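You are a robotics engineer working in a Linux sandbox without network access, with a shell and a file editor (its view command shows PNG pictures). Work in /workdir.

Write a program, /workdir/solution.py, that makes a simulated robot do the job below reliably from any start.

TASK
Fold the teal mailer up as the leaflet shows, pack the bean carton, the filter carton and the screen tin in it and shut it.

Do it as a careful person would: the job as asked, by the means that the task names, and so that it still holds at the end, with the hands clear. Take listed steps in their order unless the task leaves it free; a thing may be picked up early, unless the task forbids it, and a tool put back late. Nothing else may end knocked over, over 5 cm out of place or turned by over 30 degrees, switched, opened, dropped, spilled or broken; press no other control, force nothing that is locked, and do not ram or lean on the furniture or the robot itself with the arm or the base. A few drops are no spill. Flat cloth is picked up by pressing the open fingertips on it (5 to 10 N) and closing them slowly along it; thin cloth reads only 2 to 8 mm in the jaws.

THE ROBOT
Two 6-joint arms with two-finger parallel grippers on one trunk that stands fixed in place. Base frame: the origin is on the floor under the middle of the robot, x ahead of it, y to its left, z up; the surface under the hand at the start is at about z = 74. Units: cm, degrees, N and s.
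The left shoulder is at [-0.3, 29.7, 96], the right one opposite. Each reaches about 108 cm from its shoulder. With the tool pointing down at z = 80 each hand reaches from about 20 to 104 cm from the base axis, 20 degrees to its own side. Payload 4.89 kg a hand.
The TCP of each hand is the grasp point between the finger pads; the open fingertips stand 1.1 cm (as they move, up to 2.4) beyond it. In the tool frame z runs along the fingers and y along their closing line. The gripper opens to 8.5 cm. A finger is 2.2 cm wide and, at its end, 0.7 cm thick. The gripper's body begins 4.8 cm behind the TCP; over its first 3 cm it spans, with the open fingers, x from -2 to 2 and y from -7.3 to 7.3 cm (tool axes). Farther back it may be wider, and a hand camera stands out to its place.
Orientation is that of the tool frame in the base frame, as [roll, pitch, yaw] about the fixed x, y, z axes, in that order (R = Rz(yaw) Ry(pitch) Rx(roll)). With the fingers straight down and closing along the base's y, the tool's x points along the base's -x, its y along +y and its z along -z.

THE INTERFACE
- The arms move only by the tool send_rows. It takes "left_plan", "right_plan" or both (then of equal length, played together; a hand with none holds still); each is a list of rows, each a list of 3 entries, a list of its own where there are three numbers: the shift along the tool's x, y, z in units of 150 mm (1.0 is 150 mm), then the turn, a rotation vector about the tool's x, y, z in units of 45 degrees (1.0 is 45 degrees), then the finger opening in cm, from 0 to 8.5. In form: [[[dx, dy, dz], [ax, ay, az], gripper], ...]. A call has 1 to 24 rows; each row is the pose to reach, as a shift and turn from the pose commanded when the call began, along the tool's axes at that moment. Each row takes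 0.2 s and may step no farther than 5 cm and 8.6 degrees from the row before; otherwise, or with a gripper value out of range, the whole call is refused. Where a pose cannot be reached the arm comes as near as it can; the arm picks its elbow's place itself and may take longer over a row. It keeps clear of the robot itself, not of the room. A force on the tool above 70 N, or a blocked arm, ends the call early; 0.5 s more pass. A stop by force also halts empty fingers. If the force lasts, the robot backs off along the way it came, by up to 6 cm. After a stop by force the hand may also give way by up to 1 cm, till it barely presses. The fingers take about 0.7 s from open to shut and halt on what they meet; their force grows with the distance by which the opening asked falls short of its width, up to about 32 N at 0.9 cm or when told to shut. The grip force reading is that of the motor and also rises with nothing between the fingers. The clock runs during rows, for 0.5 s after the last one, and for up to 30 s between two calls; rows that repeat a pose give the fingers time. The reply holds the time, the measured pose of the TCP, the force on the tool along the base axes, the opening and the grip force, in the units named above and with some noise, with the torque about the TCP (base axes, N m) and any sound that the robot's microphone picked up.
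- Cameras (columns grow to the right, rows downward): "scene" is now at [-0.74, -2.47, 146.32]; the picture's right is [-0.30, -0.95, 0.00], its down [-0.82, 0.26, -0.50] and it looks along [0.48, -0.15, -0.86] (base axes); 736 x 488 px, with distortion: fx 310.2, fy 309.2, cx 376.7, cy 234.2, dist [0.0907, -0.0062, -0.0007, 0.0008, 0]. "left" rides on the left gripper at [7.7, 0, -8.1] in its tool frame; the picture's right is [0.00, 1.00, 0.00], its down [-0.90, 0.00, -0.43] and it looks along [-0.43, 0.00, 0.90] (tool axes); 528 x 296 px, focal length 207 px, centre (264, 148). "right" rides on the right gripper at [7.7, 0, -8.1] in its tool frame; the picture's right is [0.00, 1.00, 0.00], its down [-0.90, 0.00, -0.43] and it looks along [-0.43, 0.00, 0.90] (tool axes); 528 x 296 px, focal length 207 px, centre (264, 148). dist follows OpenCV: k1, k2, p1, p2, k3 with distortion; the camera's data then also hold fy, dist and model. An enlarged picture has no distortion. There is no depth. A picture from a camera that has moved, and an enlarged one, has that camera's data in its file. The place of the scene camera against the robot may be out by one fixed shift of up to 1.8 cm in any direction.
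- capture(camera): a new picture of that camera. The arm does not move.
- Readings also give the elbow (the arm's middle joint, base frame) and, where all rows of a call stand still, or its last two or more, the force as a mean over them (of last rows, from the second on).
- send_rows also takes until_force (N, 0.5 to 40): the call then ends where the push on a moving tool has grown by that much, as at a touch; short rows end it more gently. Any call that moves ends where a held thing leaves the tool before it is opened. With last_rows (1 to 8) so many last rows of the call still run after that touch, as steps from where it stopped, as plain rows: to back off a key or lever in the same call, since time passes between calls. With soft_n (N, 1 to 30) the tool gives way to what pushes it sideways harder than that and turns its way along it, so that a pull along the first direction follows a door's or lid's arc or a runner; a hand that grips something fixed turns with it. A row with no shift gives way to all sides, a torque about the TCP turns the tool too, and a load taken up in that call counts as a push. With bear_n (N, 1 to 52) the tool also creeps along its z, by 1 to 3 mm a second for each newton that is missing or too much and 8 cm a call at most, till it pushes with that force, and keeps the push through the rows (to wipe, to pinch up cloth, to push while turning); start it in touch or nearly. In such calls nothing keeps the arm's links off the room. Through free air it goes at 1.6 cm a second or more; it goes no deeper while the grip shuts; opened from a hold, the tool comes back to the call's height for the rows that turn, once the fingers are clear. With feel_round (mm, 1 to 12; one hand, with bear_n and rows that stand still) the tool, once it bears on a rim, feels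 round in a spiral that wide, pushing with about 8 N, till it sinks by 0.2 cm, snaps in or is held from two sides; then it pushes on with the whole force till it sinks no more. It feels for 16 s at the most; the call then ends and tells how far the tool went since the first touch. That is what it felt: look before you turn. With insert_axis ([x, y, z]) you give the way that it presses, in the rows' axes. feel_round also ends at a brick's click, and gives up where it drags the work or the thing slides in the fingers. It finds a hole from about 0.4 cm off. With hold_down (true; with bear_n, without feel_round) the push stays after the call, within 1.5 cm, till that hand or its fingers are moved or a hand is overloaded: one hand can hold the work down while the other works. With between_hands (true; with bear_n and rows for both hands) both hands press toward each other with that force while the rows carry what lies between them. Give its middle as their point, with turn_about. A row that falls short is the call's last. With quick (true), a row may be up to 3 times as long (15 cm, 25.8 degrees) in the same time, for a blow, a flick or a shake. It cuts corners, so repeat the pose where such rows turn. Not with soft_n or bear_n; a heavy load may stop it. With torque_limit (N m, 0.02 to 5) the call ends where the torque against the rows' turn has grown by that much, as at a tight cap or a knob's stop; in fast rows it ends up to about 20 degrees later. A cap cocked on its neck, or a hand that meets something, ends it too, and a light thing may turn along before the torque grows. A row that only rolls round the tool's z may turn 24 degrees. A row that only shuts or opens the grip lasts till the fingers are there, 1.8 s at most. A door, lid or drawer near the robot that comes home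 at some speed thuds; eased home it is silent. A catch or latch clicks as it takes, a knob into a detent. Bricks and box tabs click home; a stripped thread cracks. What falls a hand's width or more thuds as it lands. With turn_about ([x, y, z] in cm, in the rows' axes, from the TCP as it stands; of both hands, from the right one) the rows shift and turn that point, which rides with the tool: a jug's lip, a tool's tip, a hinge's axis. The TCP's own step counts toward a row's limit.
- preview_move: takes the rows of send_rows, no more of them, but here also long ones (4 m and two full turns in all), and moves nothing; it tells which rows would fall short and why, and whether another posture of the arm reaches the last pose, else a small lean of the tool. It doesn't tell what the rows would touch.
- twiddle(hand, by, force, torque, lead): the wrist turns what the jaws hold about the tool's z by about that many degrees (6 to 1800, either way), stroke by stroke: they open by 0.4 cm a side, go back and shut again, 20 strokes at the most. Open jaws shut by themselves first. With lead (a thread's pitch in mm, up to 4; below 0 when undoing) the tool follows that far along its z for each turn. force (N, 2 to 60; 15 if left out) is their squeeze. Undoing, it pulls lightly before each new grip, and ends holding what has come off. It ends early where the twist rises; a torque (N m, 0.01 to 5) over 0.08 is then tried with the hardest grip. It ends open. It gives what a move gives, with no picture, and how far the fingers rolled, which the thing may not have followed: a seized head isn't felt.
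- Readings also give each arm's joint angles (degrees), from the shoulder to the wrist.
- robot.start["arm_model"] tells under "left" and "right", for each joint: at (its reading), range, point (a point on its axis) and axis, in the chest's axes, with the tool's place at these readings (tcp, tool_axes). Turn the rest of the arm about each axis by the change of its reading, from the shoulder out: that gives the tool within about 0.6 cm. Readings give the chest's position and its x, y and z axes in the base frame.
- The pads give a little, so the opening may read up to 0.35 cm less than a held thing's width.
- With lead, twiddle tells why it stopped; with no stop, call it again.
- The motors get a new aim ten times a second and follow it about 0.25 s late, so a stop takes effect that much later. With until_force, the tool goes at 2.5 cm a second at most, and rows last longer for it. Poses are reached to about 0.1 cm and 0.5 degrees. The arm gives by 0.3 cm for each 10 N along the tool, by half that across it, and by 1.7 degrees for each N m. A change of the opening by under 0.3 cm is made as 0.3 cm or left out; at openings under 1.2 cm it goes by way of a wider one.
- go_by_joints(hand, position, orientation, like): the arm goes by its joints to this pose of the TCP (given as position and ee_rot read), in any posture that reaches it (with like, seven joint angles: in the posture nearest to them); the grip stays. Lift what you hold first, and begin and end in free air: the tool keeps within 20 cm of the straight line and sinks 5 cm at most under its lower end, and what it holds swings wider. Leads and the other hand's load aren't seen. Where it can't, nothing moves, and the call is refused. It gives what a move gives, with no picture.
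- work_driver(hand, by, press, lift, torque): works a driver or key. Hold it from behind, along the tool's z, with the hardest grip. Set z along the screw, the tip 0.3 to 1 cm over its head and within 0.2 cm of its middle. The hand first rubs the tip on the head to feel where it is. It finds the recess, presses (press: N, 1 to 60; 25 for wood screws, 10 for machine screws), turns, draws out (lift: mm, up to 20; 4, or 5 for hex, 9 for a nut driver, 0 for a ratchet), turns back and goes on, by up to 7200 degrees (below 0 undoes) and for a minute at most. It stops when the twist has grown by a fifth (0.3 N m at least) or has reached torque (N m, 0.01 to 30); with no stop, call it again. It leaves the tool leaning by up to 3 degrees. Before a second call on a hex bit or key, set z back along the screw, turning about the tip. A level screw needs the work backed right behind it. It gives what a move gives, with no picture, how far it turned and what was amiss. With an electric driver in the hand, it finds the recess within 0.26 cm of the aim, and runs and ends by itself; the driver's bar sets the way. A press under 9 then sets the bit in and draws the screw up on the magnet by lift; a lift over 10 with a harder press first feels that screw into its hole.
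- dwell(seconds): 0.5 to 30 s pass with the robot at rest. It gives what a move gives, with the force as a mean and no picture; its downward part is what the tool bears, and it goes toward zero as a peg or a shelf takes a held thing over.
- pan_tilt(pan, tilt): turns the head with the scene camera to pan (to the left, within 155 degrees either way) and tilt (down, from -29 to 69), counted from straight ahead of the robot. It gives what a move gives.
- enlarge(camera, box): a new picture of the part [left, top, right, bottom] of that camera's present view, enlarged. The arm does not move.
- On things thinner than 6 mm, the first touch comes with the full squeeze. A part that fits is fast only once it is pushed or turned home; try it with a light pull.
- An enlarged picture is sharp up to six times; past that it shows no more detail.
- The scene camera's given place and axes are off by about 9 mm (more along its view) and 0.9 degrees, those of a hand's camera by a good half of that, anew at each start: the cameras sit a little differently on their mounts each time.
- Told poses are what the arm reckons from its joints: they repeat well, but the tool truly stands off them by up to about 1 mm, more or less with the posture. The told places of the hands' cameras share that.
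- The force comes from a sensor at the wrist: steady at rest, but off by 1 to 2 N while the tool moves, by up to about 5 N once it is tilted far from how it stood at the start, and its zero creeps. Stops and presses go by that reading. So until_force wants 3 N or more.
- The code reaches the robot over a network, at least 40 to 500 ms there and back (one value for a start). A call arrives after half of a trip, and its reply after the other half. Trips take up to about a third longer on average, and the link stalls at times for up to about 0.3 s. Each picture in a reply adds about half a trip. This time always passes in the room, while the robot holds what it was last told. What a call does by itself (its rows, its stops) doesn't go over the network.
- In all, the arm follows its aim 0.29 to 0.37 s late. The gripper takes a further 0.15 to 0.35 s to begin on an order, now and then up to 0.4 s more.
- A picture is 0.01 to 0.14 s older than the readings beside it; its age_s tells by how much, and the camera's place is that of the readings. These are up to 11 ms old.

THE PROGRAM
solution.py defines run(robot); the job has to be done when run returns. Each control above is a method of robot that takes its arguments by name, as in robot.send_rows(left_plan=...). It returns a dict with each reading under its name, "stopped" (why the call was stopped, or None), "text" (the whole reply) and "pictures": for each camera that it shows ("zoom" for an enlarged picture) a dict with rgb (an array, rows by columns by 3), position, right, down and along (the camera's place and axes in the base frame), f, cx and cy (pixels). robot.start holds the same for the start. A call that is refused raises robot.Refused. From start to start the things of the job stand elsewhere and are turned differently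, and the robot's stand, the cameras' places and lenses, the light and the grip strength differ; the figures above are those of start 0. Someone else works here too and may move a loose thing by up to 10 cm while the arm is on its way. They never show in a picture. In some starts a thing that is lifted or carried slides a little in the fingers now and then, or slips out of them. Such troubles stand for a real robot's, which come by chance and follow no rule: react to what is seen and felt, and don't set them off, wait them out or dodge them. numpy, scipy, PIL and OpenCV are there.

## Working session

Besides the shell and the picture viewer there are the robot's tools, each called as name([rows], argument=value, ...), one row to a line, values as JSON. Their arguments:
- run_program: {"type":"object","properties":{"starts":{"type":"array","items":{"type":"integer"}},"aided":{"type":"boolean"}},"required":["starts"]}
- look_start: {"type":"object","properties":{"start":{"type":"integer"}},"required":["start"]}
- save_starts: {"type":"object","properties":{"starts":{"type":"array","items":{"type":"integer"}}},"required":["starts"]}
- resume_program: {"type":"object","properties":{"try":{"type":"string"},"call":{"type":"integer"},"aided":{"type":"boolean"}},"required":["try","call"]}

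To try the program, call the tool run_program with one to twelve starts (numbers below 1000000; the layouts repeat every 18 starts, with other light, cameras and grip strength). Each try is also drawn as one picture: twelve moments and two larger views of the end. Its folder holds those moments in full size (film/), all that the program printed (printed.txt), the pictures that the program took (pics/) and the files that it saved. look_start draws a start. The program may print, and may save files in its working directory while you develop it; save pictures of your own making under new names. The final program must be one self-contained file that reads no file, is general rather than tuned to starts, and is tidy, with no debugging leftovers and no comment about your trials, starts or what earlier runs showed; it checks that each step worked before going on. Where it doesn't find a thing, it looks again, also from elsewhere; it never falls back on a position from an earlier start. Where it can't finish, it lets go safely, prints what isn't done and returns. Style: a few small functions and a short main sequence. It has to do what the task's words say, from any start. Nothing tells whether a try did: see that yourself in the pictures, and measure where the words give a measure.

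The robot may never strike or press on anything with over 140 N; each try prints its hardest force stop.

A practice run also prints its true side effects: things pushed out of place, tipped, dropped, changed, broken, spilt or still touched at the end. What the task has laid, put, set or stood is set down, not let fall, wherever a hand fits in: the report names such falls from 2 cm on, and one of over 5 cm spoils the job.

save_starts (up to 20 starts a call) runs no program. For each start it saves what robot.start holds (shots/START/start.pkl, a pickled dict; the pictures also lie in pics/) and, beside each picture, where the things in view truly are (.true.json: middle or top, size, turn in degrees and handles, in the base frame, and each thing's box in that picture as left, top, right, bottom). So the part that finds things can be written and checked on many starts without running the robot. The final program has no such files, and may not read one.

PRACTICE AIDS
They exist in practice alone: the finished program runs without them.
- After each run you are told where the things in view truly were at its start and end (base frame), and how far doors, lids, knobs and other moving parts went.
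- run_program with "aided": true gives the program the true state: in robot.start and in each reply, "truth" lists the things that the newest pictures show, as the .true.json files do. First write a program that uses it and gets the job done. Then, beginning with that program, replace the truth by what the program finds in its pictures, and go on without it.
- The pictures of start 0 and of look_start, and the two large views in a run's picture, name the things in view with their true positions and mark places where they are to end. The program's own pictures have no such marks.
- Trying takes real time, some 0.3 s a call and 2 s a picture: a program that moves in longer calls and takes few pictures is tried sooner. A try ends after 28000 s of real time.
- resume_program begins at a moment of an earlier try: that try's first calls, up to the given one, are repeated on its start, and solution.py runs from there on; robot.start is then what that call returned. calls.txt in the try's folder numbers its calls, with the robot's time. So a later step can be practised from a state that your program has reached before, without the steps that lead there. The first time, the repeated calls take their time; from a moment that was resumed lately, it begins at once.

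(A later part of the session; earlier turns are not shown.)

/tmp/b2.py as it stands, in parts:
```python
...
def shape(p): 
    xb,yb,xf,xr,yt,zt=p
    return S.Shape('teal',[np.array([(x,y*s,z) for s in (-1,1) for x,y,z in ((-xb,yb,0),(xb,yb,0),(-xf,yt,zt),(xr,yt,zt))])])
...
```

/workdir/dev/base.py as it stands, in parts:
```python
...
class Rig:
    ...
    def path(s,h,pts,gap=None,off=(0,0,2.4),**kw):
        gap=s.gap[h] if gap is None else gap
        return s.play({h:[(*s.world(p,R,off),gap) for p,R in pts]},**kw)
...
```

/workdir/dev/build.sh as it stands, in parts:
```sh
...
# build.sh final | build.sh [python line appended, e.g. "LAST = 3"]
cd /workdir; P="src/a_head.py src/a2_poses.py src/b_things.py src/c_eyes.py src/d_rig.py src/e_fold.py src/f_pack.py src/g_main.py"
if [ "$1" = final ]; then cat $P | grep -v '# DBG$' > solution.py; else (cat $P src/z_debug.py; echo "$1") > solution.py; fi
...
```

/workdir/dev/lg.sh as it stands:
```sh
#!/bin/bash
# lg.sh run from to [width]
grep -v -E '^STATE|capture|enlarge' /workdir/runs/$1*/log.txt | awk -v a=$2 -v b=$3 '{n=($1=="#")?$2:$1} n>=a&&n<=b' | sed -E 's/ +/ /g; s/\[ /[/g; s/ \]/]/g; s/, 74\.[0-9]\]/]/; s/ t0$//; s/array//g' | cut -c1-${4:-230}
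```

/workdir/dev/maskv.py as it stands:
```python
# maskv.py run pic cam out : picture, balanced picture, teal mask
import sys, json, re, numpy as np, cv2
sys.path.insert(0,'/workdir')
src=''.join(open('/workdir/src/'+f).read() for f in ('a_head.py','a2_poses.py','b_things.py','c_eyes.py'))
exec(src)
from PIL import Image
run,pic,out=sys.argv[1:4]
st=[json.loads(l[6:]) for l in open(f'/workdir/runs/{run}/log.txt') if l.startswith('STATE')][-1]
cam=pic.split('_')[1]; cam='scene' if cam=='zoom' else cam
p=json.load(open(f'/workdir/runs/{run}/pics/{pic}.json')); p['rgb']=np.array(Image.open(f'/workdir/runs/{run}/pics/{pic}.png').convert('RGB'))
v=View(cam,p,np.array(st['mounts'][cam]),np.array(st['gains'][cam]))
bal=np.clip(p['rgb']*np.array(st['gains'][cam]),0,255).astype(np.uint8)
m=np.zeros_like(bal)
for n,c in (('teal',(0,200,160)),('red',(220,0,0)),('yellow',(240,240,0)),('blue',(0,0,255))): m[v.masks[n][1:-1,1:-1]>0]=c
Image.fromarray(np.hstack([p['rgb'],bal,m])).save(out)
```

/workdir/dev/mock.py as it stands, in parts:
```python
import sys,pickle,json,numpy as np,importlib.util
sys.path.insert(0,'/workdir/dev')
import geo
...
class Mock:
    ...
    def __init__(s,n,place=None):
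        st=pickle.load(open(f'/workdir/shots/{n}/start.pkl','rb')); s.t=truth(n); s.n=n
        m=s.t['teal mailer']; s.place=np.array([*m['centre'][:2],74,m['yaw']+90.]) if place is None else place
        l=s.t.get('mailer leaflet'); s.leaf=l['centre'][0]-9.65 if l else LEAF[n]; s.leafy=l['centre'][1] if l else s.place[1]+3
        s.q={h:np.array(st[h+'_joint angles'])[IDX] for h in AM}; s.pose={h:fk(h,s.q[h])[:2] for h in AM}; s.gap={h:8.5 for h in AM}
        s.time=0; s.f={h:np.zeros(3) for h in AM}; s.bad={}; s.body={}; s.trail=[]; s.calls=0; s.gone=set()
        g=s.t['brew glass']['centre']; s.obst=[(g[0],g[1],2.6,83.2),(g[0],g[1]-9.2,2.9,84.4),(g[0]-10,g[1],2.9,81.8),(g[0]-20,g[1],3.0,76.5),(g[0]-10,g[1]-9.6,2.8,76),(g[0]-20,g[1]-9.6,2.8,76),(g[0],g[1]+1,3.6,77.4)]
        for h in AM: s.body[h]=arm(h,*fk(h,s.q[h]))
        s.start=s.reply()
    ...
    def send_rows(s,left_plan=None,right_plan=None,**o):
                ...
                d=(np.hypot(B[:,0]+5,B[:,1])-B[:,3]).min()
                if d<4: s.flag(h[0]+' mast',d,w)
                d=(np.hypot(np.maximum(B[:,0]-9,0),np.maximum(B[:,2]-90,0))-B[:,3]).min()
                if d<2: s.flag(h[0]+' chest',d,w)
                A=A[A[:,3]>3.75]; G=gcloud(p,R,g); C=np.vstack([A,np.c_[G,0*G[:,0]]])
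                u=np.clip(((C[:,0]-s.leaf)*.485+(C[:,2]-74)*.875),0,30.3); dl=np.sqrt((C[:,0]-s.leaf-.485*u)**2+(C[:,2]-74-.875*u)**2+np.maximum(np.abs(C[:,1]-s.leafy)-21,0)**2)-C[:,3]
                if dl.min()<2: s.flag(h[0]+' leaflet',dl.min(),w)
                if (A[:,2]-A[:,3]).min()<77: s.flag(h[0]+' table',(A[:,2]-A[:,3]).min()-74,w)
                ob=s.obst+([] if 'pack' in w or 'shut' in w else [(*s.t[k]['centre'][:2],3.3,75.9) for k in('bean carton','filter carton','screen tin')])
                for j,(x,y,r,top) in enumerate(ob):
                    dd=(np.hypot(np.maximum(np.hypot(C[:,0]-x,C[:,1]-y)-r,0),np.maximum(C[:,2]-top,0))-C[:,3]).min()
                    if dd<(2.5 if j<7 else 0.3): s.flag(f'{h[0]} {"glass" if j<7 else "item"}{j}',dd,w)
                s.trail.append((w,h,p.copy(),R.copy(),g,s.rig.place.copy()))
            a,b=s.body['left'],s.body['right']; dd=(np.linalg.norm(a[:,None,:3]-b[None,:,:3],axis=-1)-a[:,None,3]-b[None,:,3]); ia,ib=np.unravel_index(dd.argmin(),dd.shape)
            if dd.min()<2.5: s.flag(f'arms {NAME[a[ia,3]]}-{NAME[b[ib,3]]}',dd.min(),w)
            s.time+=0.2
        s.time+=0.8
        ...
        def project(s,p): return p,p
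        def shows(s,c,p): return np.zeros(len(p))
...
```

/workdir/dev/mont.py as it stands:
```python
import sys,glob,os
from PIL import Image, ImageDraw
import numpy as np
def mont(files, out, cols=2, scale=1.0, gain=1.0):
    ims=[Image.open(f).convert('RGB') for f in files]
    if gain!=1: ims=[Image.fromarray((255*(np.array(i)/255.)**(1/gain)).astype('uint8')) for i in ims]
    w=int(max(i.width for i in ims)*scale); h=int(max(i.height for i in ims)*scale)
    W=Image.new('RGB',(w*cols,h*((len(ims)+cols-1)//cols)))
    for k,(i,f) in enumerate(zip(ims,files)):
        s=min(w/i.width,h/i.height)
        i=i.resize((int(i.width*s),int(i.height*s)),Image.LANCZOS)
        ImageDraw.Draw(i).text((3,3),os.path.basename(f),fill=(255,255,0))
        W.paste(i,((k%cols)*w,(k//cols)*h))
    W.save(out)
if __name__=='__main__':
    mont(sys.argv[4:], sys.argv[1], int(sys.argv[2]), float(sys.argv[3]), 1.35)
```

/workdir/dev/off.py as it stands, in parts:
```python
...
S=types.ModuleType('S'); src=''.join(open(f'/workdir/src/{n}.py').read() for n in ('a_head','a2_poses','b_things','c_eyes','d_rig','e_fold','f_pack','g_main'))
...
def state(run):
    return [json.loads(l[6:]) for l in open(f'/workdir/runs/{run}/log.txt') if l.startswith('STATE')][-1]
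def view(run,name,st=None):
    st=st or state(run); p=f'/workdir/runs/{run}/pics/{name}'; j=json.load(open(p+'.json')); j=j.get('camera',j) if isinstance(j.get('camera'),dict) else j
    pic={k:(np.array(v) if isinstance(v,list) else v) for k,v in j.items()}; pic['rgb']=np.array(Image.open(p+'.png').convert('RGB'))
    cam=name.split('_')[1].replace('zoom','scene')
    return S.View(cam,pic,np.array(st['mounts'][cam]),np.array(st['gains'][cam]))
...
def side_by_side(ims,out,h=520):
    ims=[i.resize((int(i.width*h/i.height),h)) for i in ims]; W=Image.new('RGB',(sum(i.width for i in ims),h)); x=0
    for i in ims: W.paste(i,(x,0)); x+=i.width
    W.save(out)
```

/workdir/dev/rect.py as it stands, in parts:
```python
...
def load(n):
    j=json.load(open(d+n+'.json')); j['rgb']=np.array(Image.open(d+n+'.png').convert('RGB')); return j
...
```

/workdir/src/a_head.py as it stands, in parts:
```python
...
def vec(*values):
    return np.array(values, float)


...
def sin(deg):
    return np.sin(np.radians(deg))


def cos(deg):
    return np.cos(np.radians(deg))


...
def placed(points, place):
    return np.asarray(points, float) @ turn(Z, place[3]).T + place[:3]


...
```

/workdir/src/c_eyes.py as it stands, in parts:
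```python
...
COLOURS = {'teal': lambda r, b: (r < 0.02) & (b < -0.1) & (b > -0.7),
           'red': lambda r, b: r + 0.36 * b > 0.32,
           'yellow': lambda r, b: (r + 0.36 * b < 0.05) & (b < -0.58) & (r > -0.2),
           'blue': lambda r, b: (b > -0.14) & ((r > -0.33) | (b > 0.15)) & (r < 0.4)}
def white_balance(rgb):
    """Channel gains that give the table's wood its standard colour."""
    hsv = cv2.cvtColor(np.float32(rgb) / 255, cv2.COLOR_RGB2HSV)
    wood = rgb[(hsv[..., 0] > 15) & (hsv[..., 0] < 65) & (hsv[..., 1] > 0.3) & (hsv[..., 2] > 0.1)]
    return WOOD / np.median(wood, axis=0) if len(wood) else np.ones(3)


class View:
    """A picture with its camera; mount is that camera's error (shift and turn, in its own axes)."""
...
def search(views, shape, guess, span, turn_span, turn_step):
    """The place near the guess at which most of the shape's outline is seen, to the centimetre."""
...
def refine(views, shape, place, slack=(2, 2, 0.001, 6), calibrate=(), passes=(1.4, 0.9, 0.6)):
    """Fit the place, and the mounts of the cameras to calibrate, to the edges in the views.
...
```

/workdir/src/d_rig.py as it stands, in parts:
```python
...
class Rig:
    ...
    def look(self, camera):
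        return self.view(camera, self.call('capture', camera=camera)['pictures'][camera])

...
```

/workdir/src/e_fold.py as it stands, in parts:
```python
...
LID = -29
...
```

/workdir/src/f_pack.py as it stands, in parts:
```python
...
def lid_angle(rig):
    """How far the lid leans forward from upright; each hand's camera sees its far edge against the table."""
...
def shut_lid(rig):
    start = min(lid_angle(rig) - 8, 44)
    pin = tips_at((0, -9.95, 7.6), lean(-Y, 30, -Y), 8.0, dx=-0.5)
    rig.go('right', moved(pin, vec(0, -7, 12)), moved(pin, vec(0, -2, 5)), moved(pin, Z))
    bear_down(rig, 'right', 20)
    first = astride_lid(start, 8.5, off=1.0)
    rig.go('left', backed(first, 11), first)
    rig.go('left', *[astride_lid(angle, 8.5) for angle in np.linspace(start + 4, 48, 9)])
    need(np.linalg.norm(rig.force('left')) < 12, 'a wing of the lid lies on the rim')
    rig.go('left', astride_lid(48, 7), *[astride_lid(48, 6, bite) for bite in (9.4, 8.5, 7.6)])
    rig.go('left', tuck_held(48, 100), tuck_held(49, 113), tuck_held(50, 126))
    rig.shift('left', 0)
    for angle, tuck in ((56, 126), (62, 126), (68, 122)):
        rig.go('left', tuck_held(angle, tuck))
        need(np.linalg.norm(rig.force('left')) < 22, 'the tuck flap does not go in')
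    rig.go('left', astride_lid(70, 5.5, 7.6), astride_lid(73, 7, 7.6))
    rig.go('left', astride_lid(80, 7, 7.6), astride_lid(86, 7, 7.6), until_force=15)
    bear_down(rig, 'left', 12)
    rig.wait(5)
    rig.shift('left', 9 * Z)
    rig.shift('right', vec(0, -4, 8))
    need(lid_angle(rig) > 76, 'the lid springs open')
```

```bash
cd /workdir; python3 - <<'E'
import json
j=json.load(open('shots/5/pics/000_left.true.json'))
t=j['things'] if isinstance(j,dict) else j
print(type(j), [k for k in j] if isinstance(j,dict) else '')
for th in t[:4]: print(th)
print(open('shots/5/pics/000_left.json').read()[:600])
E
```

```text
<class 'dict'> ['time_s', 'things']
{'name': 'teal mailer', 'centre': [56.6, 9.1, 74.1], 'size': [19.6, 11.8, 0.3], 'yaw': -64.0, 'tilt': 0, 'foot_top_z': [74.0, 74.3], 'box': [161, 58, 279, 156]}
{'name': 'bean carton', 'centre': [43.6, -14.4, 74.9], 'size': [9.5, 5.5, 1.9], 'yaw': 15.0, 'tilt': 0, 'foot_top_z': [74.0, 75.9], 'box': [31, 0, 105, 70]}
{'name': 'teal mailer inside', 'top': [57.0, 9.3, 74.3], 'size': [15.2, 9.1], 'yaw': -64.0}
{'name': 'filter carton', 'centre': [54.2, -24.0, 74.8], 'size': [7.5, 5.2, 1.7], 'yaw': -99.0, 'tilt': 0, 'foot_top_z': [74.0, 75.7], 'box': [14, 81, 71, 117]}
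{"position": [45.46, 17.94, 113.21], "right": [-0.0006, 1.0, 0.0032], "down": [0.9028, -0.0008, 0.4301], "along": [0.4301, 0.0031, -0.9028], "f": 206.6, "cx": 264.0, "cy": 148.0, "age_s": 0.046}
```

```bash
cd /workdir; cat > dev/chroma.py <<'E'
import sys,pickle,glob,json; sys.path.insert(0,'/workdir/dev')
from off import *
import matplotlib; matplotlib.use('Agg'); import matplotlib.pyplot as plt
out={}
for d in sorted(glob.glob('/workdir/shots/*'),key=lambda s:int(s.split('/')[-1])):
    n=int(d.split('/')[-1]); st=pickle.load(open(d+'/start.pkl','rb'))
    for cam in ('scene','left','right'):
        pic=st['pictures'][cam]; g=S.white_balance(pic['rgb']); v=S.View(cam,pic,np.zeros(6),g)
        rgb=cv2.GaussianBlur(np.float32(pic['rgb']*g),(0,0),1.0)+4
        T={t['name']:t for t in json.load(open(f'{d}/pics/000_{cam}.true.json'))['things']}
        def samp(px):
            px=px.astype(int); ok=(px[:,0]>=0)&(px[:,1]>=0)&(px[:,0]<rgb.shape[1])&(px[:,1]<rgb.shape[0])
            if ok.mean()<0.9: return None
            c=rgb[px[ok,1],px[ok,0]]; return np.c_[np.log(c[:,0]/c[:,1]),np.log(c[:,2]/c[:,1]),c.max(1)]
        for name,sx,sy in (('teal mailer',8,4),('bean carton',3,1.5),('filter carton',2.2,1.4),('screen tin',1.3,1.3)):
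            if name in T:
                t=T[name]; pts=S.placed([(x,y,0) for x in np.linspace(-sx,sx,9) for y in np.linspace(-sy,sy,7)],np.r_[t['centre'][:2],t['foot_top_z'][1],t['yaw']])
                s=samp(v.project(pts)[0])
                if s is not None and (cam!='scene' or name=='teal mailer'): out.setdefault(name,[]).append((n,cam,np.median(s,0)))
        if cam!='scene':
            s=samp(np.array([(x,y) for x in (*range(130,160,3),*range(368,398,3)) for y in range(270,294,4)],float)); out.setdefault('finger',[]).append((n,cam,np.median(s,0)))
fig,ax=plt.subplots(figsize=(11,9))
R,B=np.meshgrid(np.linspace(-1.4,1.4,300),np.linspace(-1.5,1.0,300))
for k,c in (('teal','c'),('red','r'),('yellow','y'),('blue','b')): ax.contour(R,B,S.COLOURS[k](R,B),[0.5],colors=c)
for (k,l),c in zip(sorted(out.items()),('r','y','k','b','c')):
    for cam,m in (('scene','+'),('left','o'),('right','s')):
        a=np.array([x[2] for x in l if x[1]==cam])
        if len(a): ax.scatter(a[:,0],a[:,1],c=c,marker=m,s=14)
ax.scatter([np.log(184/134)],[np.log(82/134)],c='orange',s=80); ax.grid(); plt.savefig('/tmp/a.png',dpi=80,bbox_inches='tight')
pickle.dump(out,open('/tmp/chroma.pkl','wb'))
E
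python3 dev/chroma.py
```

```text
Traceback (most recent call last):
  File "/workdir/dev/chroma.py", line 3, in <module>
    import matplotlib; matplotlib.use('Agg'); import matplotlib.pyplot as plt
    ^^^^^^^^^^^^^^^^^
ModuleNotFoundError: No module named 'matplotlib'
```

View /tmp/a.png

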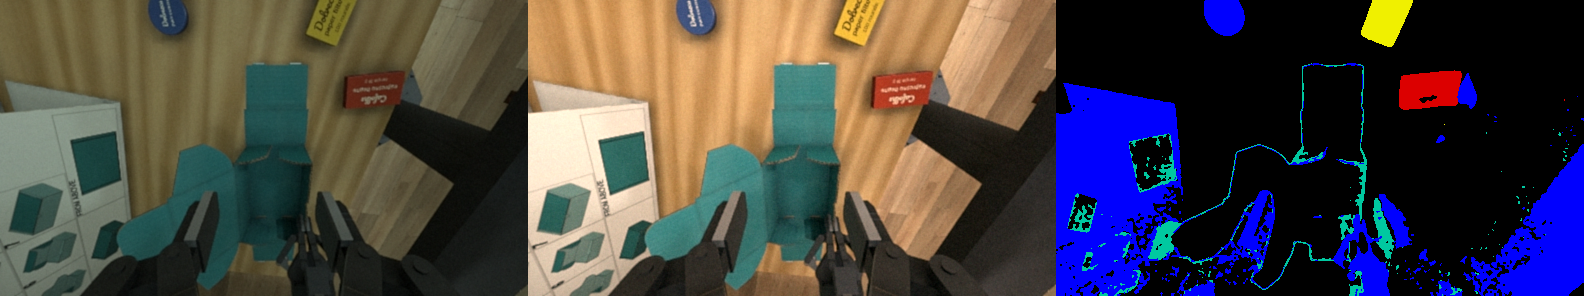

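```bash
cd /workdir; python3 - <<'E'
s=open('dev/chroma.py').read()
s=s.replace("import matplotlib; matplotlib.use('Agg'); import matplotlib.pyplot as plt\n","")
s=s[:s.index('fig,ax=')]+'''
pickle.dump(out,open('/tmp/chroma.pkl','wb'))
K=300; im=np.full((int(2.5*K),int(2.8*K),3),255,np.uint8); R,B=np.meshgrid(np.arange(im.shape[1])/K-1.4,1.0-np.arange(im.shape[0])/K)
for k,c in (('teal',(200,245,235)),('red',(255,215,215)),('yellow',(255,255,190)),('blue',(215,215,255))): im[S.COLOURS[k](R,B)]=c
im=Image.fromarray(im); d=ImageDraw.Draw(im); P=lambda r,b:((r+1.4)*K,(1-b)*K)
for t in np.arange(-1.4,1.41,0.2):
    d.line([P(t,-1.5),P(t,1)],fill=(220,220,220)); d.line([P(-1.4,t),P(1.4,t)],fill=(220,220,220)); d.text(P(t,-1.45),f'{t:.1f}',fill=0); d.text(P(-1.4,t),f'{t:.1f}',fill=0)
for (k,l),c in zip(sorted(out.items()),('red','orange','black','blue','teal')):
    for n,cam,a in l:
        x,y=P(*a[:2]); (d.rectangle if cam=='scene' else d.ellipse)((x-2,y-2,x+2,y+2),**({'outline':c} if cam=='scene' else {'fill':c}))
x,y=P(np.log(184/134),np.log(82/134)); d.ellipse((x-6,y-6,x+6,y+6),fill='brown'); im.save('/tmp/a.png')
'''
open('dev/chroma.py','w').write(s)
E
python3 dev/chroma.py
```

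```text
(no output)
```

View /tmp/a.png

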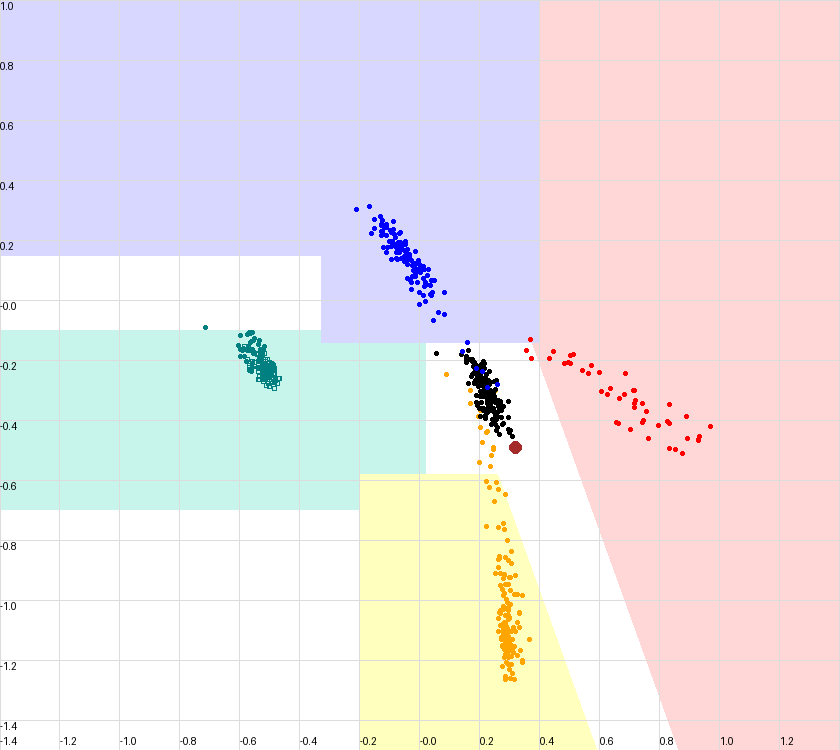

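```bash
cd /workdir; sed -i "s/'teal': lambda r, b: (r < 0.02) \& (b < -0.1) \& (b > -0.7),/'teal': lambda r, b: (r < 0.02) \& (b + 0.6 * r < -0.12) \& (b > -0.7),/" src/c_eyes.py; grep -n "'teal'" src/c_eyes.py; cat dev/sweep.py; nproc; python3 dev/maskv.py 048_start5 141_right /tmp/a.png
```

```text
6:COLOURS = {'teal': lambda r, b: (r < 0.02) & (b + 0.6 * r < -0.12) & (b > -0.7),
import sys; sys.path.insert(0,'/workdir/dev'); sys.path.insert(0,'/workdir')
import geo, numpy as np
from solution import *
from scipy.spatial.transform import Rotation as Rot
np.set_printoptions(precision=1,suppress=True,linewidth=220)
def between(a,b,n):
    w=Rot.from_matrix(a.axes.T@b.axes).as_rotvec()
    return [Pose(a.at+f*(b.at-a.at),a.axes@Rot.from_rotvec(f*w).as_matrix(),a.gap+(b.gap-a.gap)*min(1,2*f)) for f in np.arange(1,n+1)/n]
def sweep(keys,A,n=4,lim=0.6):
    for i,(a,b) in enumerate(zip(keys,keys[1:])):
        for k in between(a,b,n):
            r=geo.near(k,A,lim)
            if r: print(i,k.at+k.axes[:,2]*tip_reach(k.gap),r)
2
```

View /tmp/a.png

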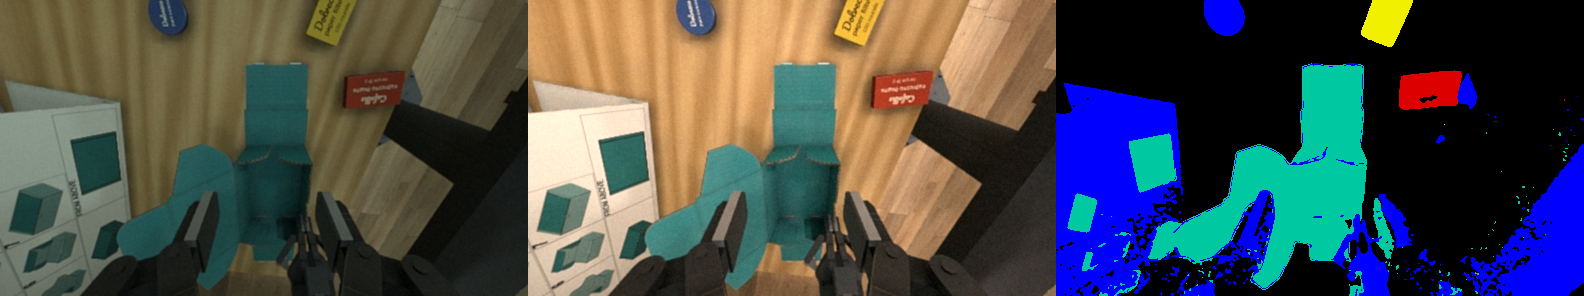

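```bash
cd /workdir; sed -i "s/'blue': lambda r, b: (b > -0.14) \& ((r > -0.33) | (b > 0.15)) \& (r < 0.4)}/'blue': lambda r, b: (b > -0.14) \& (b + 0.6 * r > -0.12) \& (r < 0.4)}/" src/c_eyes.py; sed -n 5,9p src/c_eyes.py; cat > dev/allshots.py <<'E'
import sys,pickle,glob,json; sys.path.insert(0,'/workdir/dev')
from off import *
res=[]
for d in sorted(glob.glob('/workdir/shots/*'),key=lambda s:int(s.split('/')[-1])):
    n=int(d.split('/')[-1]); st=pickle.load(open(d+'/start.pkl','rb')); pic=st['pictures']['scene']
    v=S.View('scene',pic,np.zeros(6),S.white_balance(pic['rgb']))
    p,seen=S.refine([v],S.BLANK,S.search([v],S.BLANK,S.vec(47,12,74,0),26,42,3),calibrate=['scene'])
    t=[t for t in json.load(open(f'{d}/pics/000_scene.true.json'))['things'] if t['name']=='teal mailer'][0]
    res.append((n,seen,*(p[:2]-t['centre'][:2]),p[3]-t['yaw']-90))
r=np.array(res); print('seen min',r[np.argsort(r[:,1])[:6]]); print('err max',r[np.argsort(-np.abs(r[:,2:4]).max(1))[:4]], np.abs(r[:,4]).max())
E
time python3 dev/allshots.py
```

```text
# Tests on log(red / green) and log(blue / green) of a balanced picture.
COLOURS = {'teal': lambda r, b: (r < 0.02) & (b + 0.6 * r < -0.12) & (b > -0.7),
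           'red': lambda r, b: r + 0.36 * b > 0.32,
           'yellow': lambda r, b: (r + 0.36 * b < 0.05) & (b < -0.58) & (r > -0.2),
           'blue': lambda r, b: (b > -0.14) & (b + 0.6 * r > -0.12) & (r < 0.4)}
Still running in the background as job /tmp/bash_jobs.1000/4a1beebacb94 (pid 9000).
```

```bash
cd /workdir; grep -E "^#.*(== |MISSED)" runs/048_start1/log.txt | cut -c1-60 | tail -9; dev/lg.sh 048_start1 300 380 200 | grep -v "^#.*mailer \[" | sed -E 's/lfe=[0-9]+ //; s/(l|r)(iw|ow|wt|be|fe)=[0-9]+ //g'
```

```text
# 217 == fold_wing right | fw=90 lbe=90 llw=97 low=90 lwt=80
# 236 == pack bean carton | fw=90 lbe=90 lfe=90 liw=98 llw=9
# 260 == pack filter carton | bw=90 fw=90 llw=96 l=-31 rbe=9
# 284 == pack screen tin | bw=90 fw=90 llw=96 l=-31 rbe=90 r
# 298 MISSED the fingers missed the screen tin | llw=96 lwt=
# 301 == pack screen tin | lbe=90 liw=98 llw=96 low=90 lwt=8
# 325 == shut_lid () | bw=90 fw=90 llw=96 l=-31 rbe=90 rfe=9
# 342 MISSED the tuck flap does not go in | fw=90 llw=96 lwt
# 347 == shut_lid () | liw=98 llw=96 low=90 lwt=82 l=16 rbe=
```

```bash
cd /workdir; cat /tmp/bash_jobs.1000/4a1beebacb94/stdout | tail -12; dev/lg.sh 048_start1/ 284 380 260 | head -0; grep -v -E '^STATE|capture|enlarge' runs/048_start1/log.txt | awk '{n=($1=="#")?$2:$1} n>=325' | sed -E 's/ +/ /g; s/\[ /[/g; s/ \]/]/g; s/, 74\.[0-9]\]/]/; s/ t0$//; s/array//g; s/(l|r)(iw|ow|wt|be|fe)=[0-9]+ //g' | cut -c1-200
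```

```text
# Tests on log(red / green) and log(blue / green) of a balanced picture.
COLOURS = {'teal': lambda r, b: (r < 0.02) & (b + 0.6 * r < -0.12) & (b > -0.7),
           'red': lambda r, b: r + 0.36 * b > 0.32,
           'yellow': lambda r, b: (r + 0.36 * b < 0.05) & (b < -0.58) & (r > -0.2),
           'blue': lambda r, b: (b > -0.14) & (b + 0.6 * r > -0.12) & (r < 0.4)}
325 t709 pack:952 r [-3.95 -16.07 13.3] F[0.4 0. 0.2] g7.52 | bw=90 fw=90 llw=96 l=-31 rlw=96 tf=69 @[45.3, -4.1] 12
# 325 == shut_lid () | bw=90 fw=90 llw=96 l=-31 rlw=96 tf=69 @[45.3, -4.1] 12
326 t712 lid_angle:972 l [1.96 19.04 28.05] F[-0.8 -0.7 0.] g6.04 r [2.04 -19.08 27.92] F[0.1 -0.5 -0.4] g6.01 | llw=96 l=-31 rlw=96 tf=69 @[45.3, -4.1] 12
# 329 mailer [45.32 -4. 74. 12.42] seen 151 each [(([0.02, -0. , 0.07]), 50), (([0.07, -0.08, 0.42]), 52), (([-0.03, 0.04, -0.3]), 53)] | llw=96 l=-31 rlw=96 tf=69 @[45.3, -4.1] 12
# 331 lid ['...###########......................................####', '.##############.....................................####'] | llw=96 l=-31 rlw=96 tf=69 @[45.3, -4.1] 12
332 t719 shut_lid:986 r [-0.08 -10.35 8.35] F[0.4 -0.4 1.5] g7.99 | bw=90 fw=90 llw=96 l=-31 rlw=96 tf=69 @[45.3, -4.1] 12
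333 t721 bear_down:488 r [-0.05 -10.37 7.3] F[0.3 -0.4 1.9] g7.99 TOUCH | bw=90 fw=90 llw=96 l=-31 rlw=96 tf=69 @[45.3, -4.0] 12
334 t723 bear_down:492 r [0.03 -10.44 7.2] F[0.2 -0.6 11.6] g8.12 | bw=90 fw=90 llw=96 l=-31 rlw=96 tf=69 @[45.3, -4.0] 12
335 t724 bear_down:492 r [0.02 -10.51 7.1] F[-0.1 -1.3 16.3] g8.18 | bw=90 fw=90 llw=96 l=-31 rlw=96 tf=69 @[45.3, -4.0] 12
336 t725 bear_down:492 r [0.04 -10.52 7.09] F[-0.6 -0.9 20.] g8.28 | bw=90 fw=90 llw=96 l=-31 rlw=96 tf=69 @[45.3, -4.0] 12
337 t728 shut_lid:989 l [6.95 1.98 18.16] F[7.7 1.8 19.2] g8.32 | bw=91 fw=90 llw=96 l=-24 rlw=96 tf=91 @[45.1, -4.1] 13
338 t731 shut_lid:990 l [-5.23 2. 13.87] F[0.4 -0.3 1.5] g8.61 | fw=90 llw=96 l=46 rlw=96 tf=56 @[45.1, -4.1] 12
339 t733 shut_lid:992 l [-2.77 2.02 14.49] F[-12.6 6.2 29.3] g7.89 | fw=90 llw=96 l=44 rlw=96 tf=70 @[45.1, -4.1] 12
340 t735 shut_lid:993 l [-1.46 2.01 14.61] F[-5.3 6.4 26.4] g7.72 | fw=90 llw=96 l=36 rlw=96 tf=83 @[45.2, -4.1] 13
341 t736 shut_lid:994 l [-1.45 2.01 14.61] F[-5. 6. 26.4] g7.72 | fw=90 llw=96 l=36 rlw=96 tf=83 @[45.2, -4.1] 13
342 t738 shut_lid:996 l [-1.98 2.03 14.15] F[-5.4 7.3 28.7] g7.92 | fw=90 llw=96 l=40 rlw=96 tf=80 @[45.2, -4.1] 13
# 342 MISSED the tuck flap does not go in | fw=90 llw=96 l=40 rlw=96 tf=80 @[45.2, -4.1] 13
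343 t739 let_go:411 l [-2.03 1.99 13.33] F[-1.2 -1.4 7.5] g8.61 | fw=90 llw=96 l=33 rlw=96 tf=80 @[45.2, -4.1] 13
344 t741 let_go:412 l [-2.15 2.01 22.] F[-0.7 -0.3 -0.5] g8.51 | bw=90 fw=90 llw=96 l=16 rlw=96 tf=70 @[45.1, -4.0] 13
345 t744 let_go:411 r [-0.01 -10.7 7.13] F[0.6 -0.1 0.9] g8.51 | bw=90 fw=90 llw=96 l=16 rlw=96 tf=70 @[45.1, -4.0] 13
346 t746 let_go:412 r [-0.06 -15. 14.35] F[0.4 0.4 0.7] g8.51 | fw=90 llw=96 l=16 rlw=96 tf=70 @[45.1, -4.0] 13
347 t748 stand_clear:407 l [1.97 19. 28.01] F[-0.5 -1.4 0.5] g6.04 r [2.04 -18.97 28.01] F[0.3 0. 0.3] g6.04 | llw=96 l=16 rlw=96 tf=70 @[45.1, -4.0] 13
# 347 == shut_lid () | llw=96 l=16 rlw=96 tf=70 @[45.1, -4.0] 13
348 t749 lid_angle:972 l [1.96 19. 28.01] F[-0.4 -1.5 0.1] g6.04 r [2.04 -19.01 28.01] F[0.1 0.1 -0.1] g6.04 | llw=96 l=16 rlw=96 tf=70 @[45.1, -4.0] 13
# 351 mailer [45.06 -3.95 74. 12.83] seen 138 each [(([0.13, -0. , 0.2]), 49), (([-0.03, -0.02, -0.28]), 46), (([-0.11, 0.06, 0.33]), 44)] | llw=96 l=16 rlw=96 tf=70 @[45.1, -4.0] 13
# 353 lid ['...................#####################################', '...................#####################################'] | llw=96 l=16 rlw=96 tf=70 @[45.1, -4.0] 13
354 t756 shut_lid:986 r [-0.09 -10.43 8.41] F[0.4 -0.1 1.4] g8.05 | bw=90 fw=90 llw=96 l=16 rlw=96 tf=70 @[45.1, -4.0] 13
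355 t758 bear_down:488 r [-0.03 -10.45 7.25] F[0.1 -0.7 2.9] g8.05 TOUCH | bw=90 fw=90 llw=96 l=16 rlw=96 tf=70 @[45.1, -4.0] 13
356 t759 bear_down:492 r [-0. -10.55 7.16] F[0.4 -1.2 11.7] g8.15 | bw=90 fw=90 llw=96 l=16 rlw=96 tf=70 @[45.1, -4.0] 13
357 t760 bear_down:492 r [-0.01 -10.51 7.14] F[0. -0.7 17.3] g8.25 | bw=90 fw=90 llw=96 l=16 rlw=96 tf=70 @[45.1, -4.0] 13
358 t763 shut_lid:989 l [1.13 2. 16.78] F[-1.8 -1.5 1.6] g8.51 | fw=90 llw=96 l=18 rlw=96 tf=88 @[45.1, -4.0] 13
359 t766 shut_lid:990 l [-5.21 1.99 13.93] F[1.5 -1.2 1.6] g8.51 | fw=90 llw=96 l=45 rlw=96 tf=70 @[45.1, -4.0] 13
360 t768 shut_lid:992 l [-2.65 2.04 12.76] F[-1.4 -0.4 2.8] g6.07 | fw=90 llw=96 l=45 rlw=96 tf=83 @[45.1, -4.0] 13
361 t770 shut_lid:993 l [-1.69 2.01 12.62] F[-3.8 -0.2 4.4] g3.73 | fw=90 llw=96 l=47 rlw=96 tf=114 @[45.1, -4.0] 13
362 t771 shut_lid:994 l [-1.68 2.01 12.62] F[-3.6 -0.2 4.4] g3.73 | fw=90 llw=96 l=47 rlw=96 tf=114 @[45.1, -4.0] 13
363 t772 shut_lid:996 l [-2.09 2.01 12.11] F[-3.5 0.1 6.5] g3.7 | fw=90 llw=96 l=52 rlw=96 tf=113 @[45.1, -4.0] 13
364 t774 shut_lid:996 l [-2.61 1.99 11.37] F[-2.4 -1. 5.9] g3.73 | fw=90 llw=96 l=59 rlw=96 tf=110 @[45.1, -4.0] 13
365 t775 shut_lid:996 l [-2.98 2.01 10.69] F[-2.6 0.6 5.4] g3.73 | fw=90 llw=96 l=64 rlw=96 tf=107 @[45.1, -4.0] 13
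366 t777 shut_lid:998 l [-4.81 2. 9.88] F[1.4 -0.7 2.5] g7.1 | fw=90 llw=96 l=70 rlw=96 tf=104 @[45.1, -4.0] 13
367 t779 shut_lid:999 l [-5.22 1.99 8.24] F[1.3 0. 2.6] g7.1 | fw=90 llw=96 l=84 rlw=96 tf=96 @[45.1, -4.0] 13
368 t781 bear_down:488 l [-5.25 1.99 7.27] F[-1.2 -0.6 3.] g7.03 TOUCH | fw=89 l=91 rlw=96 tf=88 @[45.1, -4.0] 13
369 t782 bear_down:492 l [-5.11 2. 7.21] F[-0.1 0.6 6.9] g7.13 | fw=89 l=91 rlw=96 tf=88 @[45.1, -4.0] 13
370 t784 bear_down:492 l [-5.02 1.99 7.12] F[1.3 2. 8.7] g7.16 | fw=89 l=91 rlw=96 tf=88 @[45.1, -4.0] 13
371 t785 bear_down:492 l [-5.03 1.98 7.09] F[1.7 3.1 9.9] g7.16 | fw=89 l=91 rlw=96 tf=88 @[45.1, -4.0] 13
372 t791 shut_lid:1001 dwell | fw=89 l=91 rlw=96 tf=88 @[45.1, -4.0] 13
373 t792 shut_lid:1002 l [-5.13 2.05 15.64] F[-0.6 -0.5 -0.5] g7.03 | bw=91 fw=89 l=91 rlw=96 tf=88 @[45.1, -4.0] 13
374 t794 shut_lid:1003 r [-0. -14.56 14.96] F[0.6 -0. 1.] g8.05 | fw=89 llw=96 l=91 rlw=96 tf=88 @[45.1, -4.0] 13
375 t797 lid_angle:972 l [2.06 19.11 27.9] F[-0.6 -0.3 -0.2] g6.04 r [2.04 -19.03 28.01] F[0.5 -0. -0.1] g6.04 | llw=96 rlw=96 @[45.1, -4.0] 13
# 378 mailer [45. -3.94 74. 13.02] seen 218 each [(([0.1 , 0.02, 0.24]), 71), (([0.03, -0.04, -0.1]), 77), (([-0.06, 0.01, 0.24]), 75)] | llw=96 rlw=96 @[45.1, -4.0] 13
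# 380 lid ['....................................................####', '....................................................####'] | llw=96 rlw=96 @[45.1, -4.0] 13
# 380 END | llw=96 rlw=96 @[45.1, -4.0] 13grep: /workdir/runs/048_start1/*/log.txt: No such file or directory
```

```bash
cd /workdir; for r in runs/04[38]*; do grep -h "^# [0-9]* lid " $r/log.txt | head -1 | cut -c1-135; done; ls runs/048_start1/pics | grep png | tail -22 | tr '\n' ' '; cat /tmp/bash_jobs.1000/4a1beebacb94/stdout | tail -12
```

```text
# 312 lid ['..#############.....................................####', '#..#########...#.....................................##.'] | lb
# 308 lid ['###############......................................###', '###############.....................................####'] | li
# 309 lid ['.#############......................................####', '.################....................................###'] | li
# 328 lid ['##.############.....................................####', '#.########.....#.....................................#..'] | lb
# 346 lid ['.#############.......................................###', '##..######.####......................................##.'] | li
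# 331 lid ['...###########......................................####', '.##############.....................................####'] | li
# 320 lid ['####.##.#####.......................................####', '###############......................................###'] | li
# 316 lid ['##############......................................####', '###############......................................###'] | li
# 314 lid ['##############.......................................###', '###############......................................###'] | li
# 322 lid ['##############......................................####', '###############......................................###'] | lb
352_right.png 354_zoom.png 355_right.png 357_zoom.png 358_right.png 364_right.png 372_right.png 375_zoom.png 376_left.png 377_right.png 378_left.png 379_right.png 398_zoom.png 399_left.png 400_right.png 401_left.png 402_right.png 426_zoom.png 427_left.png 428_right.png 429_left.png 430_right.png # Tests on log(red / green) and log(blue / green) of a balanced picture.
COLOURS = {'teal': lambda r, b: (r < 0.02) & (b + 0.6 * r < -0.12) & (b > -0.7),
           'red': lambda r, b: r + 0.36 * b > 0.32,
           'yellow': lambda r, b: (r + 0.36 * b < 0.05) & (b < -0.58) & (r > -0.2),
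           'blue': lambda r, b: (b > -0.14) & (b + 0.6 * r > -0.12) & (r < 0.4)}
```

```bash
cd /workdir; cat > /tmp/lidv.py <<'E'
import sys; sys.path.insert(0,'/workdir/dev')
from off import *
run='048_start1'; place=np.array([45.32,-4,74,12.42]); ims=[]
angles=np.arange(-20,91,2)
for name,side in (('378_left',1),('379_right',-1)):
    v=view(run,name); e=S.placed([(5.9-9.5*S.sin(a),-8.4*side,7.6+9.5*S.cos(a)) for a in angles],place); px=v.project(e)[0]
    print(''.join('.#'[int(k>0)] for k in v.shows('teal',px)))
    rgb=np.clip(v.picture['rgb']*np.array(state(run)['gains'][v.camera]),0,255).astype('uint8')
    im=Image.fromarray(rgb).resize((528*4,296*4),Image.BICUBIC); d=ImageDraw.Draw(im)
    for (x,y),k in zip((px+.5)*4,v.shows('teal',px)): d.ellipse((x-2,y-2,x+2,y+2),fill='yellow' if k>0 else 'red')
    c=px.mean(0)*4; ims.append(im.crop((c[0]-320,c[1]-240,c[0]+320,c[1]+240)))
side_by_side(ims,'/tmp/a.png',480)
E
python3 /tmp/lidv.py
```

```text
...###########......................................####
.##############.....................................####
```

View /tmp/a.png

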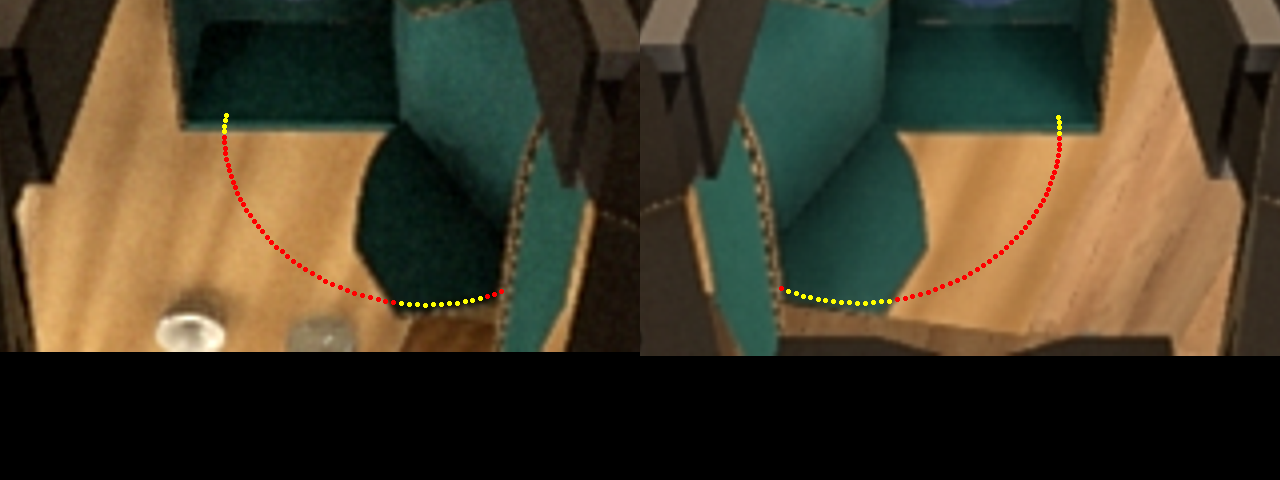

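```bash
cd /workdir; python3 - <<'E'
s=open('src/f_pack.py').read()
s=s.replace("""    start = min(lid_angle(rig) - 8, 44)
""","""    angle = lid_angle(rig)
    start = min(angle - 8, 44) if angle > 0 else LID - 2
""")
open('src/f_pack.py','w').write(s)
E
cat /tmp/bash_jobs.1000/4a1beebacb94/stdout | tail -12; grep -v -E '^STATE|capture|enlarge' runs/048_start12/log.txt | awk '/== pack screen/{f=1} /== shut/{f=0} f' | sed -E 's/ +/ /g; s/\[ /[/g; s/ \]/]/g; s/\|.*//' | cut -c1-160 | head -22;  grep -v -E '^STATE|capture|enlarge' runs/048_start1/log.txt | awk '/== pack screen/{f=1} /MISSED/{f=0} f' | sed -E 's/ +/ /g; s/\[ /[/g; s/ \]/]/g; s/\|.*//' | cut -c1-160 | grep "^#"; python3 - <<'E'
import json
for t in json.load(open('/workdir/shots/12/pics/000_scene.true.json'))['things']:
    if 'mailer' not in t['name']: print(t['name'],t.get('centre'),t.get('size'),t.get('foot_top_z'))
E
ls runs/048_start12/pics | grep png | tail -24 | tr '\n' ' '
```

```text
# Tests on log(red / green) and log(blue / green) of a balanced picture.
COLOURS = {'teal': lambda r, b: (r < 0.02) & (b + 0.6 * r < -0.12) & (b > -0.7),
           'red': lambda r, b: r + 0.36 * b > 0.32,
           'yellow': lambda r, b: (r + 0.36 * b < 0.05) & (b < -0.58) & (r > -0.2),
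           'blue': lambda r, b: (b > -0.14) & (b + 0.6 * r > -0.12) & (r < 0.4)}
# 290 == pack screen tin 
291 t600 pack:934 l [2.02 19.01 28.03] F[0.5 -0.2 0.3] g6.04 r [2.01 -19.08 27.88] F[0. 0.2 -0.2] g6.0 
# 294 mailer [51.63 4.24 74. 6.5] seen 161 each [(array([0.02, 0.01, -0.03]), 53), (array([0.05, -0.02, 0.67]), 56), (array([-0.03, 0.03, -0.32]), 53)] 
295 t605 look_for:876 r [-0.02 -25.97 26.05] F[0.1 0.2 -0.1] g8.48 
# 297 screen tin [54.07 -29.59 74. 21.3] seen 45 true [54.0, -29.8, 74.8] -68.0 t0 
298 t608 pick_up:898 r [-1.46 -33.92 9.8] F[0.5 0.6 0.1] g7.0 
# 300 screen tin [54.05 -29.59 74. 5.02] seen 47 true [54.0, -29.8, 74.8] -68.0 t0 
301 t610 pick_up:904 r [-1.43 -33.91 5.28] F[0.3 -0.3 0.3] g7.0 
302 t613 pick_up:905 r [-1.41 -33.93 0.79] F[-0.2 0.7 0.7] g7.0 
303 t616 pick_up:906 r [-1.41 -33.93 0.44] F[-0.5 0.3 2.7] g5.48 
304 t617 pick_up:906 r [-1.4 -33.93 0.44] F[-0.4 0.1 2.6] g5.48 
305 t620 pack:939 r [-4.07 -0.03 9.76] F[0.5 0.1 0.] g5.48 
# 306 in hand [0.18 0.1 -0.67] -0.2 seen 23 true [47.5, 3.8, 84.2] -68.0 t0 
307 t622 pack:942 r [0.25 -0.08 9.76] F[-0.6 0.1 -0.2] g5.48 
308 t626 pack:943 r [0.27 -0.05 4.32] F[0.5 -0.1 2.1] g5.48 TOUCH 
309 t627 pack:948 r [0.26 -0.06 4.67] F[0.4 -0.3 0.3] g6.84 
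310 t628 pack:948 r [0.27 -0.06 4.67] F[0.3 -0.3 0.3] g6.84 
311 t630 pack:949 r [0.38 -0.02 9.07] F[-0.2 -0.1 -0.7] g6.84 
312 t632 pack:950 r [-3.98 -0. 10.33] F[0.1 0.1 -0.4] g7.52 
# 313 area 34 true [51.8, 4.2, 78.7] -68.0 t0 
314 t634 pack:952 r [-4.07 -15.99 13.33] F[0. 0.4 -0.2] g7.52 
# 284 == pack screen tin 
# 288 mailer [45.31 -3.99 74. 12.44] seen 154 each [(array([0.03, -0.01, 0.07]), 50), (array([0.04, -0.03, 0.29]), 53), (array([-0.04, 0.04, -0.2]), 51)] 
# 291 screen tin [67.54 -22.01 74. -8.02] seen 46 true [67.5, -22.3, 74.8] 66.0 t0 
# 294 screen tin [67.59 -22.05 74. -19.97] seen 47 true [67.5, -22.3, 74.8] 66.0 t0 
# 301 == pack screen tin 
# 305 mailer [45.3 -3.99 74. 12.35] seen 151 each [(array([0.03, -0.02, 0.26]), 52), (array([0.05, -0.03, 0.54]), 55), (array([-0.04, 0.05, -0.21]), 51)] 
# 308 screen tin [62.37 -17.87 74. -5.12] seen 45 true [62.4, -18.1, 74.8] 67.0 t0 
# 311 screen tin [62.44 -17.89 74. -17.95] seen 48 true [62.4, -18.1, 74.8] 67.0 t0 
# 317 in hand [0.13 0.29 -0.6] -0.5 seen 23 true [41.2, -4.8, 84.2] 68.0 t0 
# 324 area 38 true [45.4, -3.8, 78.7] 68.0 t0 
# 325 == shut_lid () 
# 329 mailer [45.32 -4. 74. 12.42] seen 151 each [(array([0.02, -0. , 0.07]), 50), (array([0.07, -0.08, 0.42]), 52), (array([-0.03, 0.04, -0.3]), 53)] 
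# 331 lid ['...###########......................................####', '.##############.....................................####'] 
bean carton [39.0, -19.2, 74.9] [9.5, 5.5, 1.9] [74.0, 75.9]
filter carton [69.1, -28.7, 74.8] [7.5, 5.2, 1.7] [74.0, 75.7]
screen tin [54.0, -29.8, 74.8] [5.6, 5.6, 1.7] [74.0, 75.7]
brew glass [65.1, -38.5, 79.0] [5.2, 5.2, 8.4] [74.8, 83.2]
coffee flask [55.1, -38.6, 77.9] [5.8, 5.8, 7.8] [74.0, 81.8]
water tank [65.1, -47.7, 79.6] [5.8, 5.8, 9.6] [74.8, 84.4]
glass rack [65.1, -43.1, 75.7] [16.8, 7.2, 3.4] [74.0, 77.4]
315_right.png 317_zoom.png 318_right.png 325_right.png 332_right.png 335_zoom.png 336_left.png 337_right.png 339_zoom.png 340_right.png 342_zoom.png 343_right.png 350_right.png 357_right.png 360_zoom.png 361_left.png 362_right.png 363_left.png 364_right.png 390_zoom.png 391_left.png 392_right.png 393_left.png 394_right.png 
```

```bash
cd /workdir; python3 dev/mont.py /tmp/a.png 2 1.2 runs/048_start12/pics/{340_right,343_right,342_zoom,339_zoom}.png; python3 - <<'E'
import json,numpy as np
for n in range(18):
    T={}
    for c in ('scene','left','right'):
        for t in json.load(open(f'/workdir/shots/{n}/pics/000_{c}.true.json'))['things']:
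            if 'centre' in t and 'mailer' not in t['name']: T[t['name']]=t
    o=[]
    for it in ('bean carton','filter carton','screen tin'):
        if it not in T: continue
        c=np.array(T[it]['centre'][:2]); tall=[(np.linalg.norm(np.array(t['centre'][:2])-c),k,np.array(t['centre'][:2])-c) for k,t in T.items() if t['foot_top_z'][1]>78]
        d,k,v=min(tall,key=lambda x:x[0]); o.append(f"{it[:3]} {d:.1f}{'('+k[:6]+str(v.round(0))+' yaw '+str(T[it]['yaw'])+')' if d<14 else ''}")
    print(n,' | '.join(o))
E
```

```text
0 bea 18.3 | fil 17.5 | scr 12.2(brew g[ -0. -12.] yaw 59.0)
1 bea 18.1 | fil 11.1(brew g[  5. -10.] yaw 137.0) | scr 21.3
2 bea 11.6(coffee[  6. -10.] yaw 177.0) | fil 18.3 | scr 18.8
3 bea 18.5 | fil 13.3(brew g[  3. -13.] yaw -120.0) | scr 29.1
4 bea 18.4 | fil 29.9 | scr 26.5
5 bea 29.3 | fil 15.7 | scr 20.6
6 bea 22.1 | fil 29.9 | scr 12.1(coffee[ -2. -12.] yaw 41.0)
7 bea 10.3(coffee[ 4. -9.] yaw 86.0) | fil 13.4(brew g[  4. -13.] yaw 126.0) | scr 28.1
8 bea 17.8 | fil 30.1 | scr 21.0
9 bea 17.5 | fil 8.9(coffee[ 2. -8.] yaw 164.0) | scr 21.2
10 bea 26.2 | fil 25.2 | scr 12.7(coffee[  6. -11.] yaw -113.0)
11 bea 14.8 | fil 31.1 | scr 32.8
12 bea 25.2 | fil 10.6(brew g[ -4. -10.] yaw -165.0) | scr 8.9(coffee[ 1. -9.] yaw -68.0)
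13 bea 27.2 | fil 30.7 | scr 18.2
14 bea 12.2(brew g[ -5. -11.] yaw 141.0) | fil 22.4 | scr 19.2
15 bea 20.7 | fil 23.3 | scr 33.6
16 bea 16.8 | fil 26.5 | scr 16.7
17 bea 16.9 | fil 27.0 | scr 14.8
```

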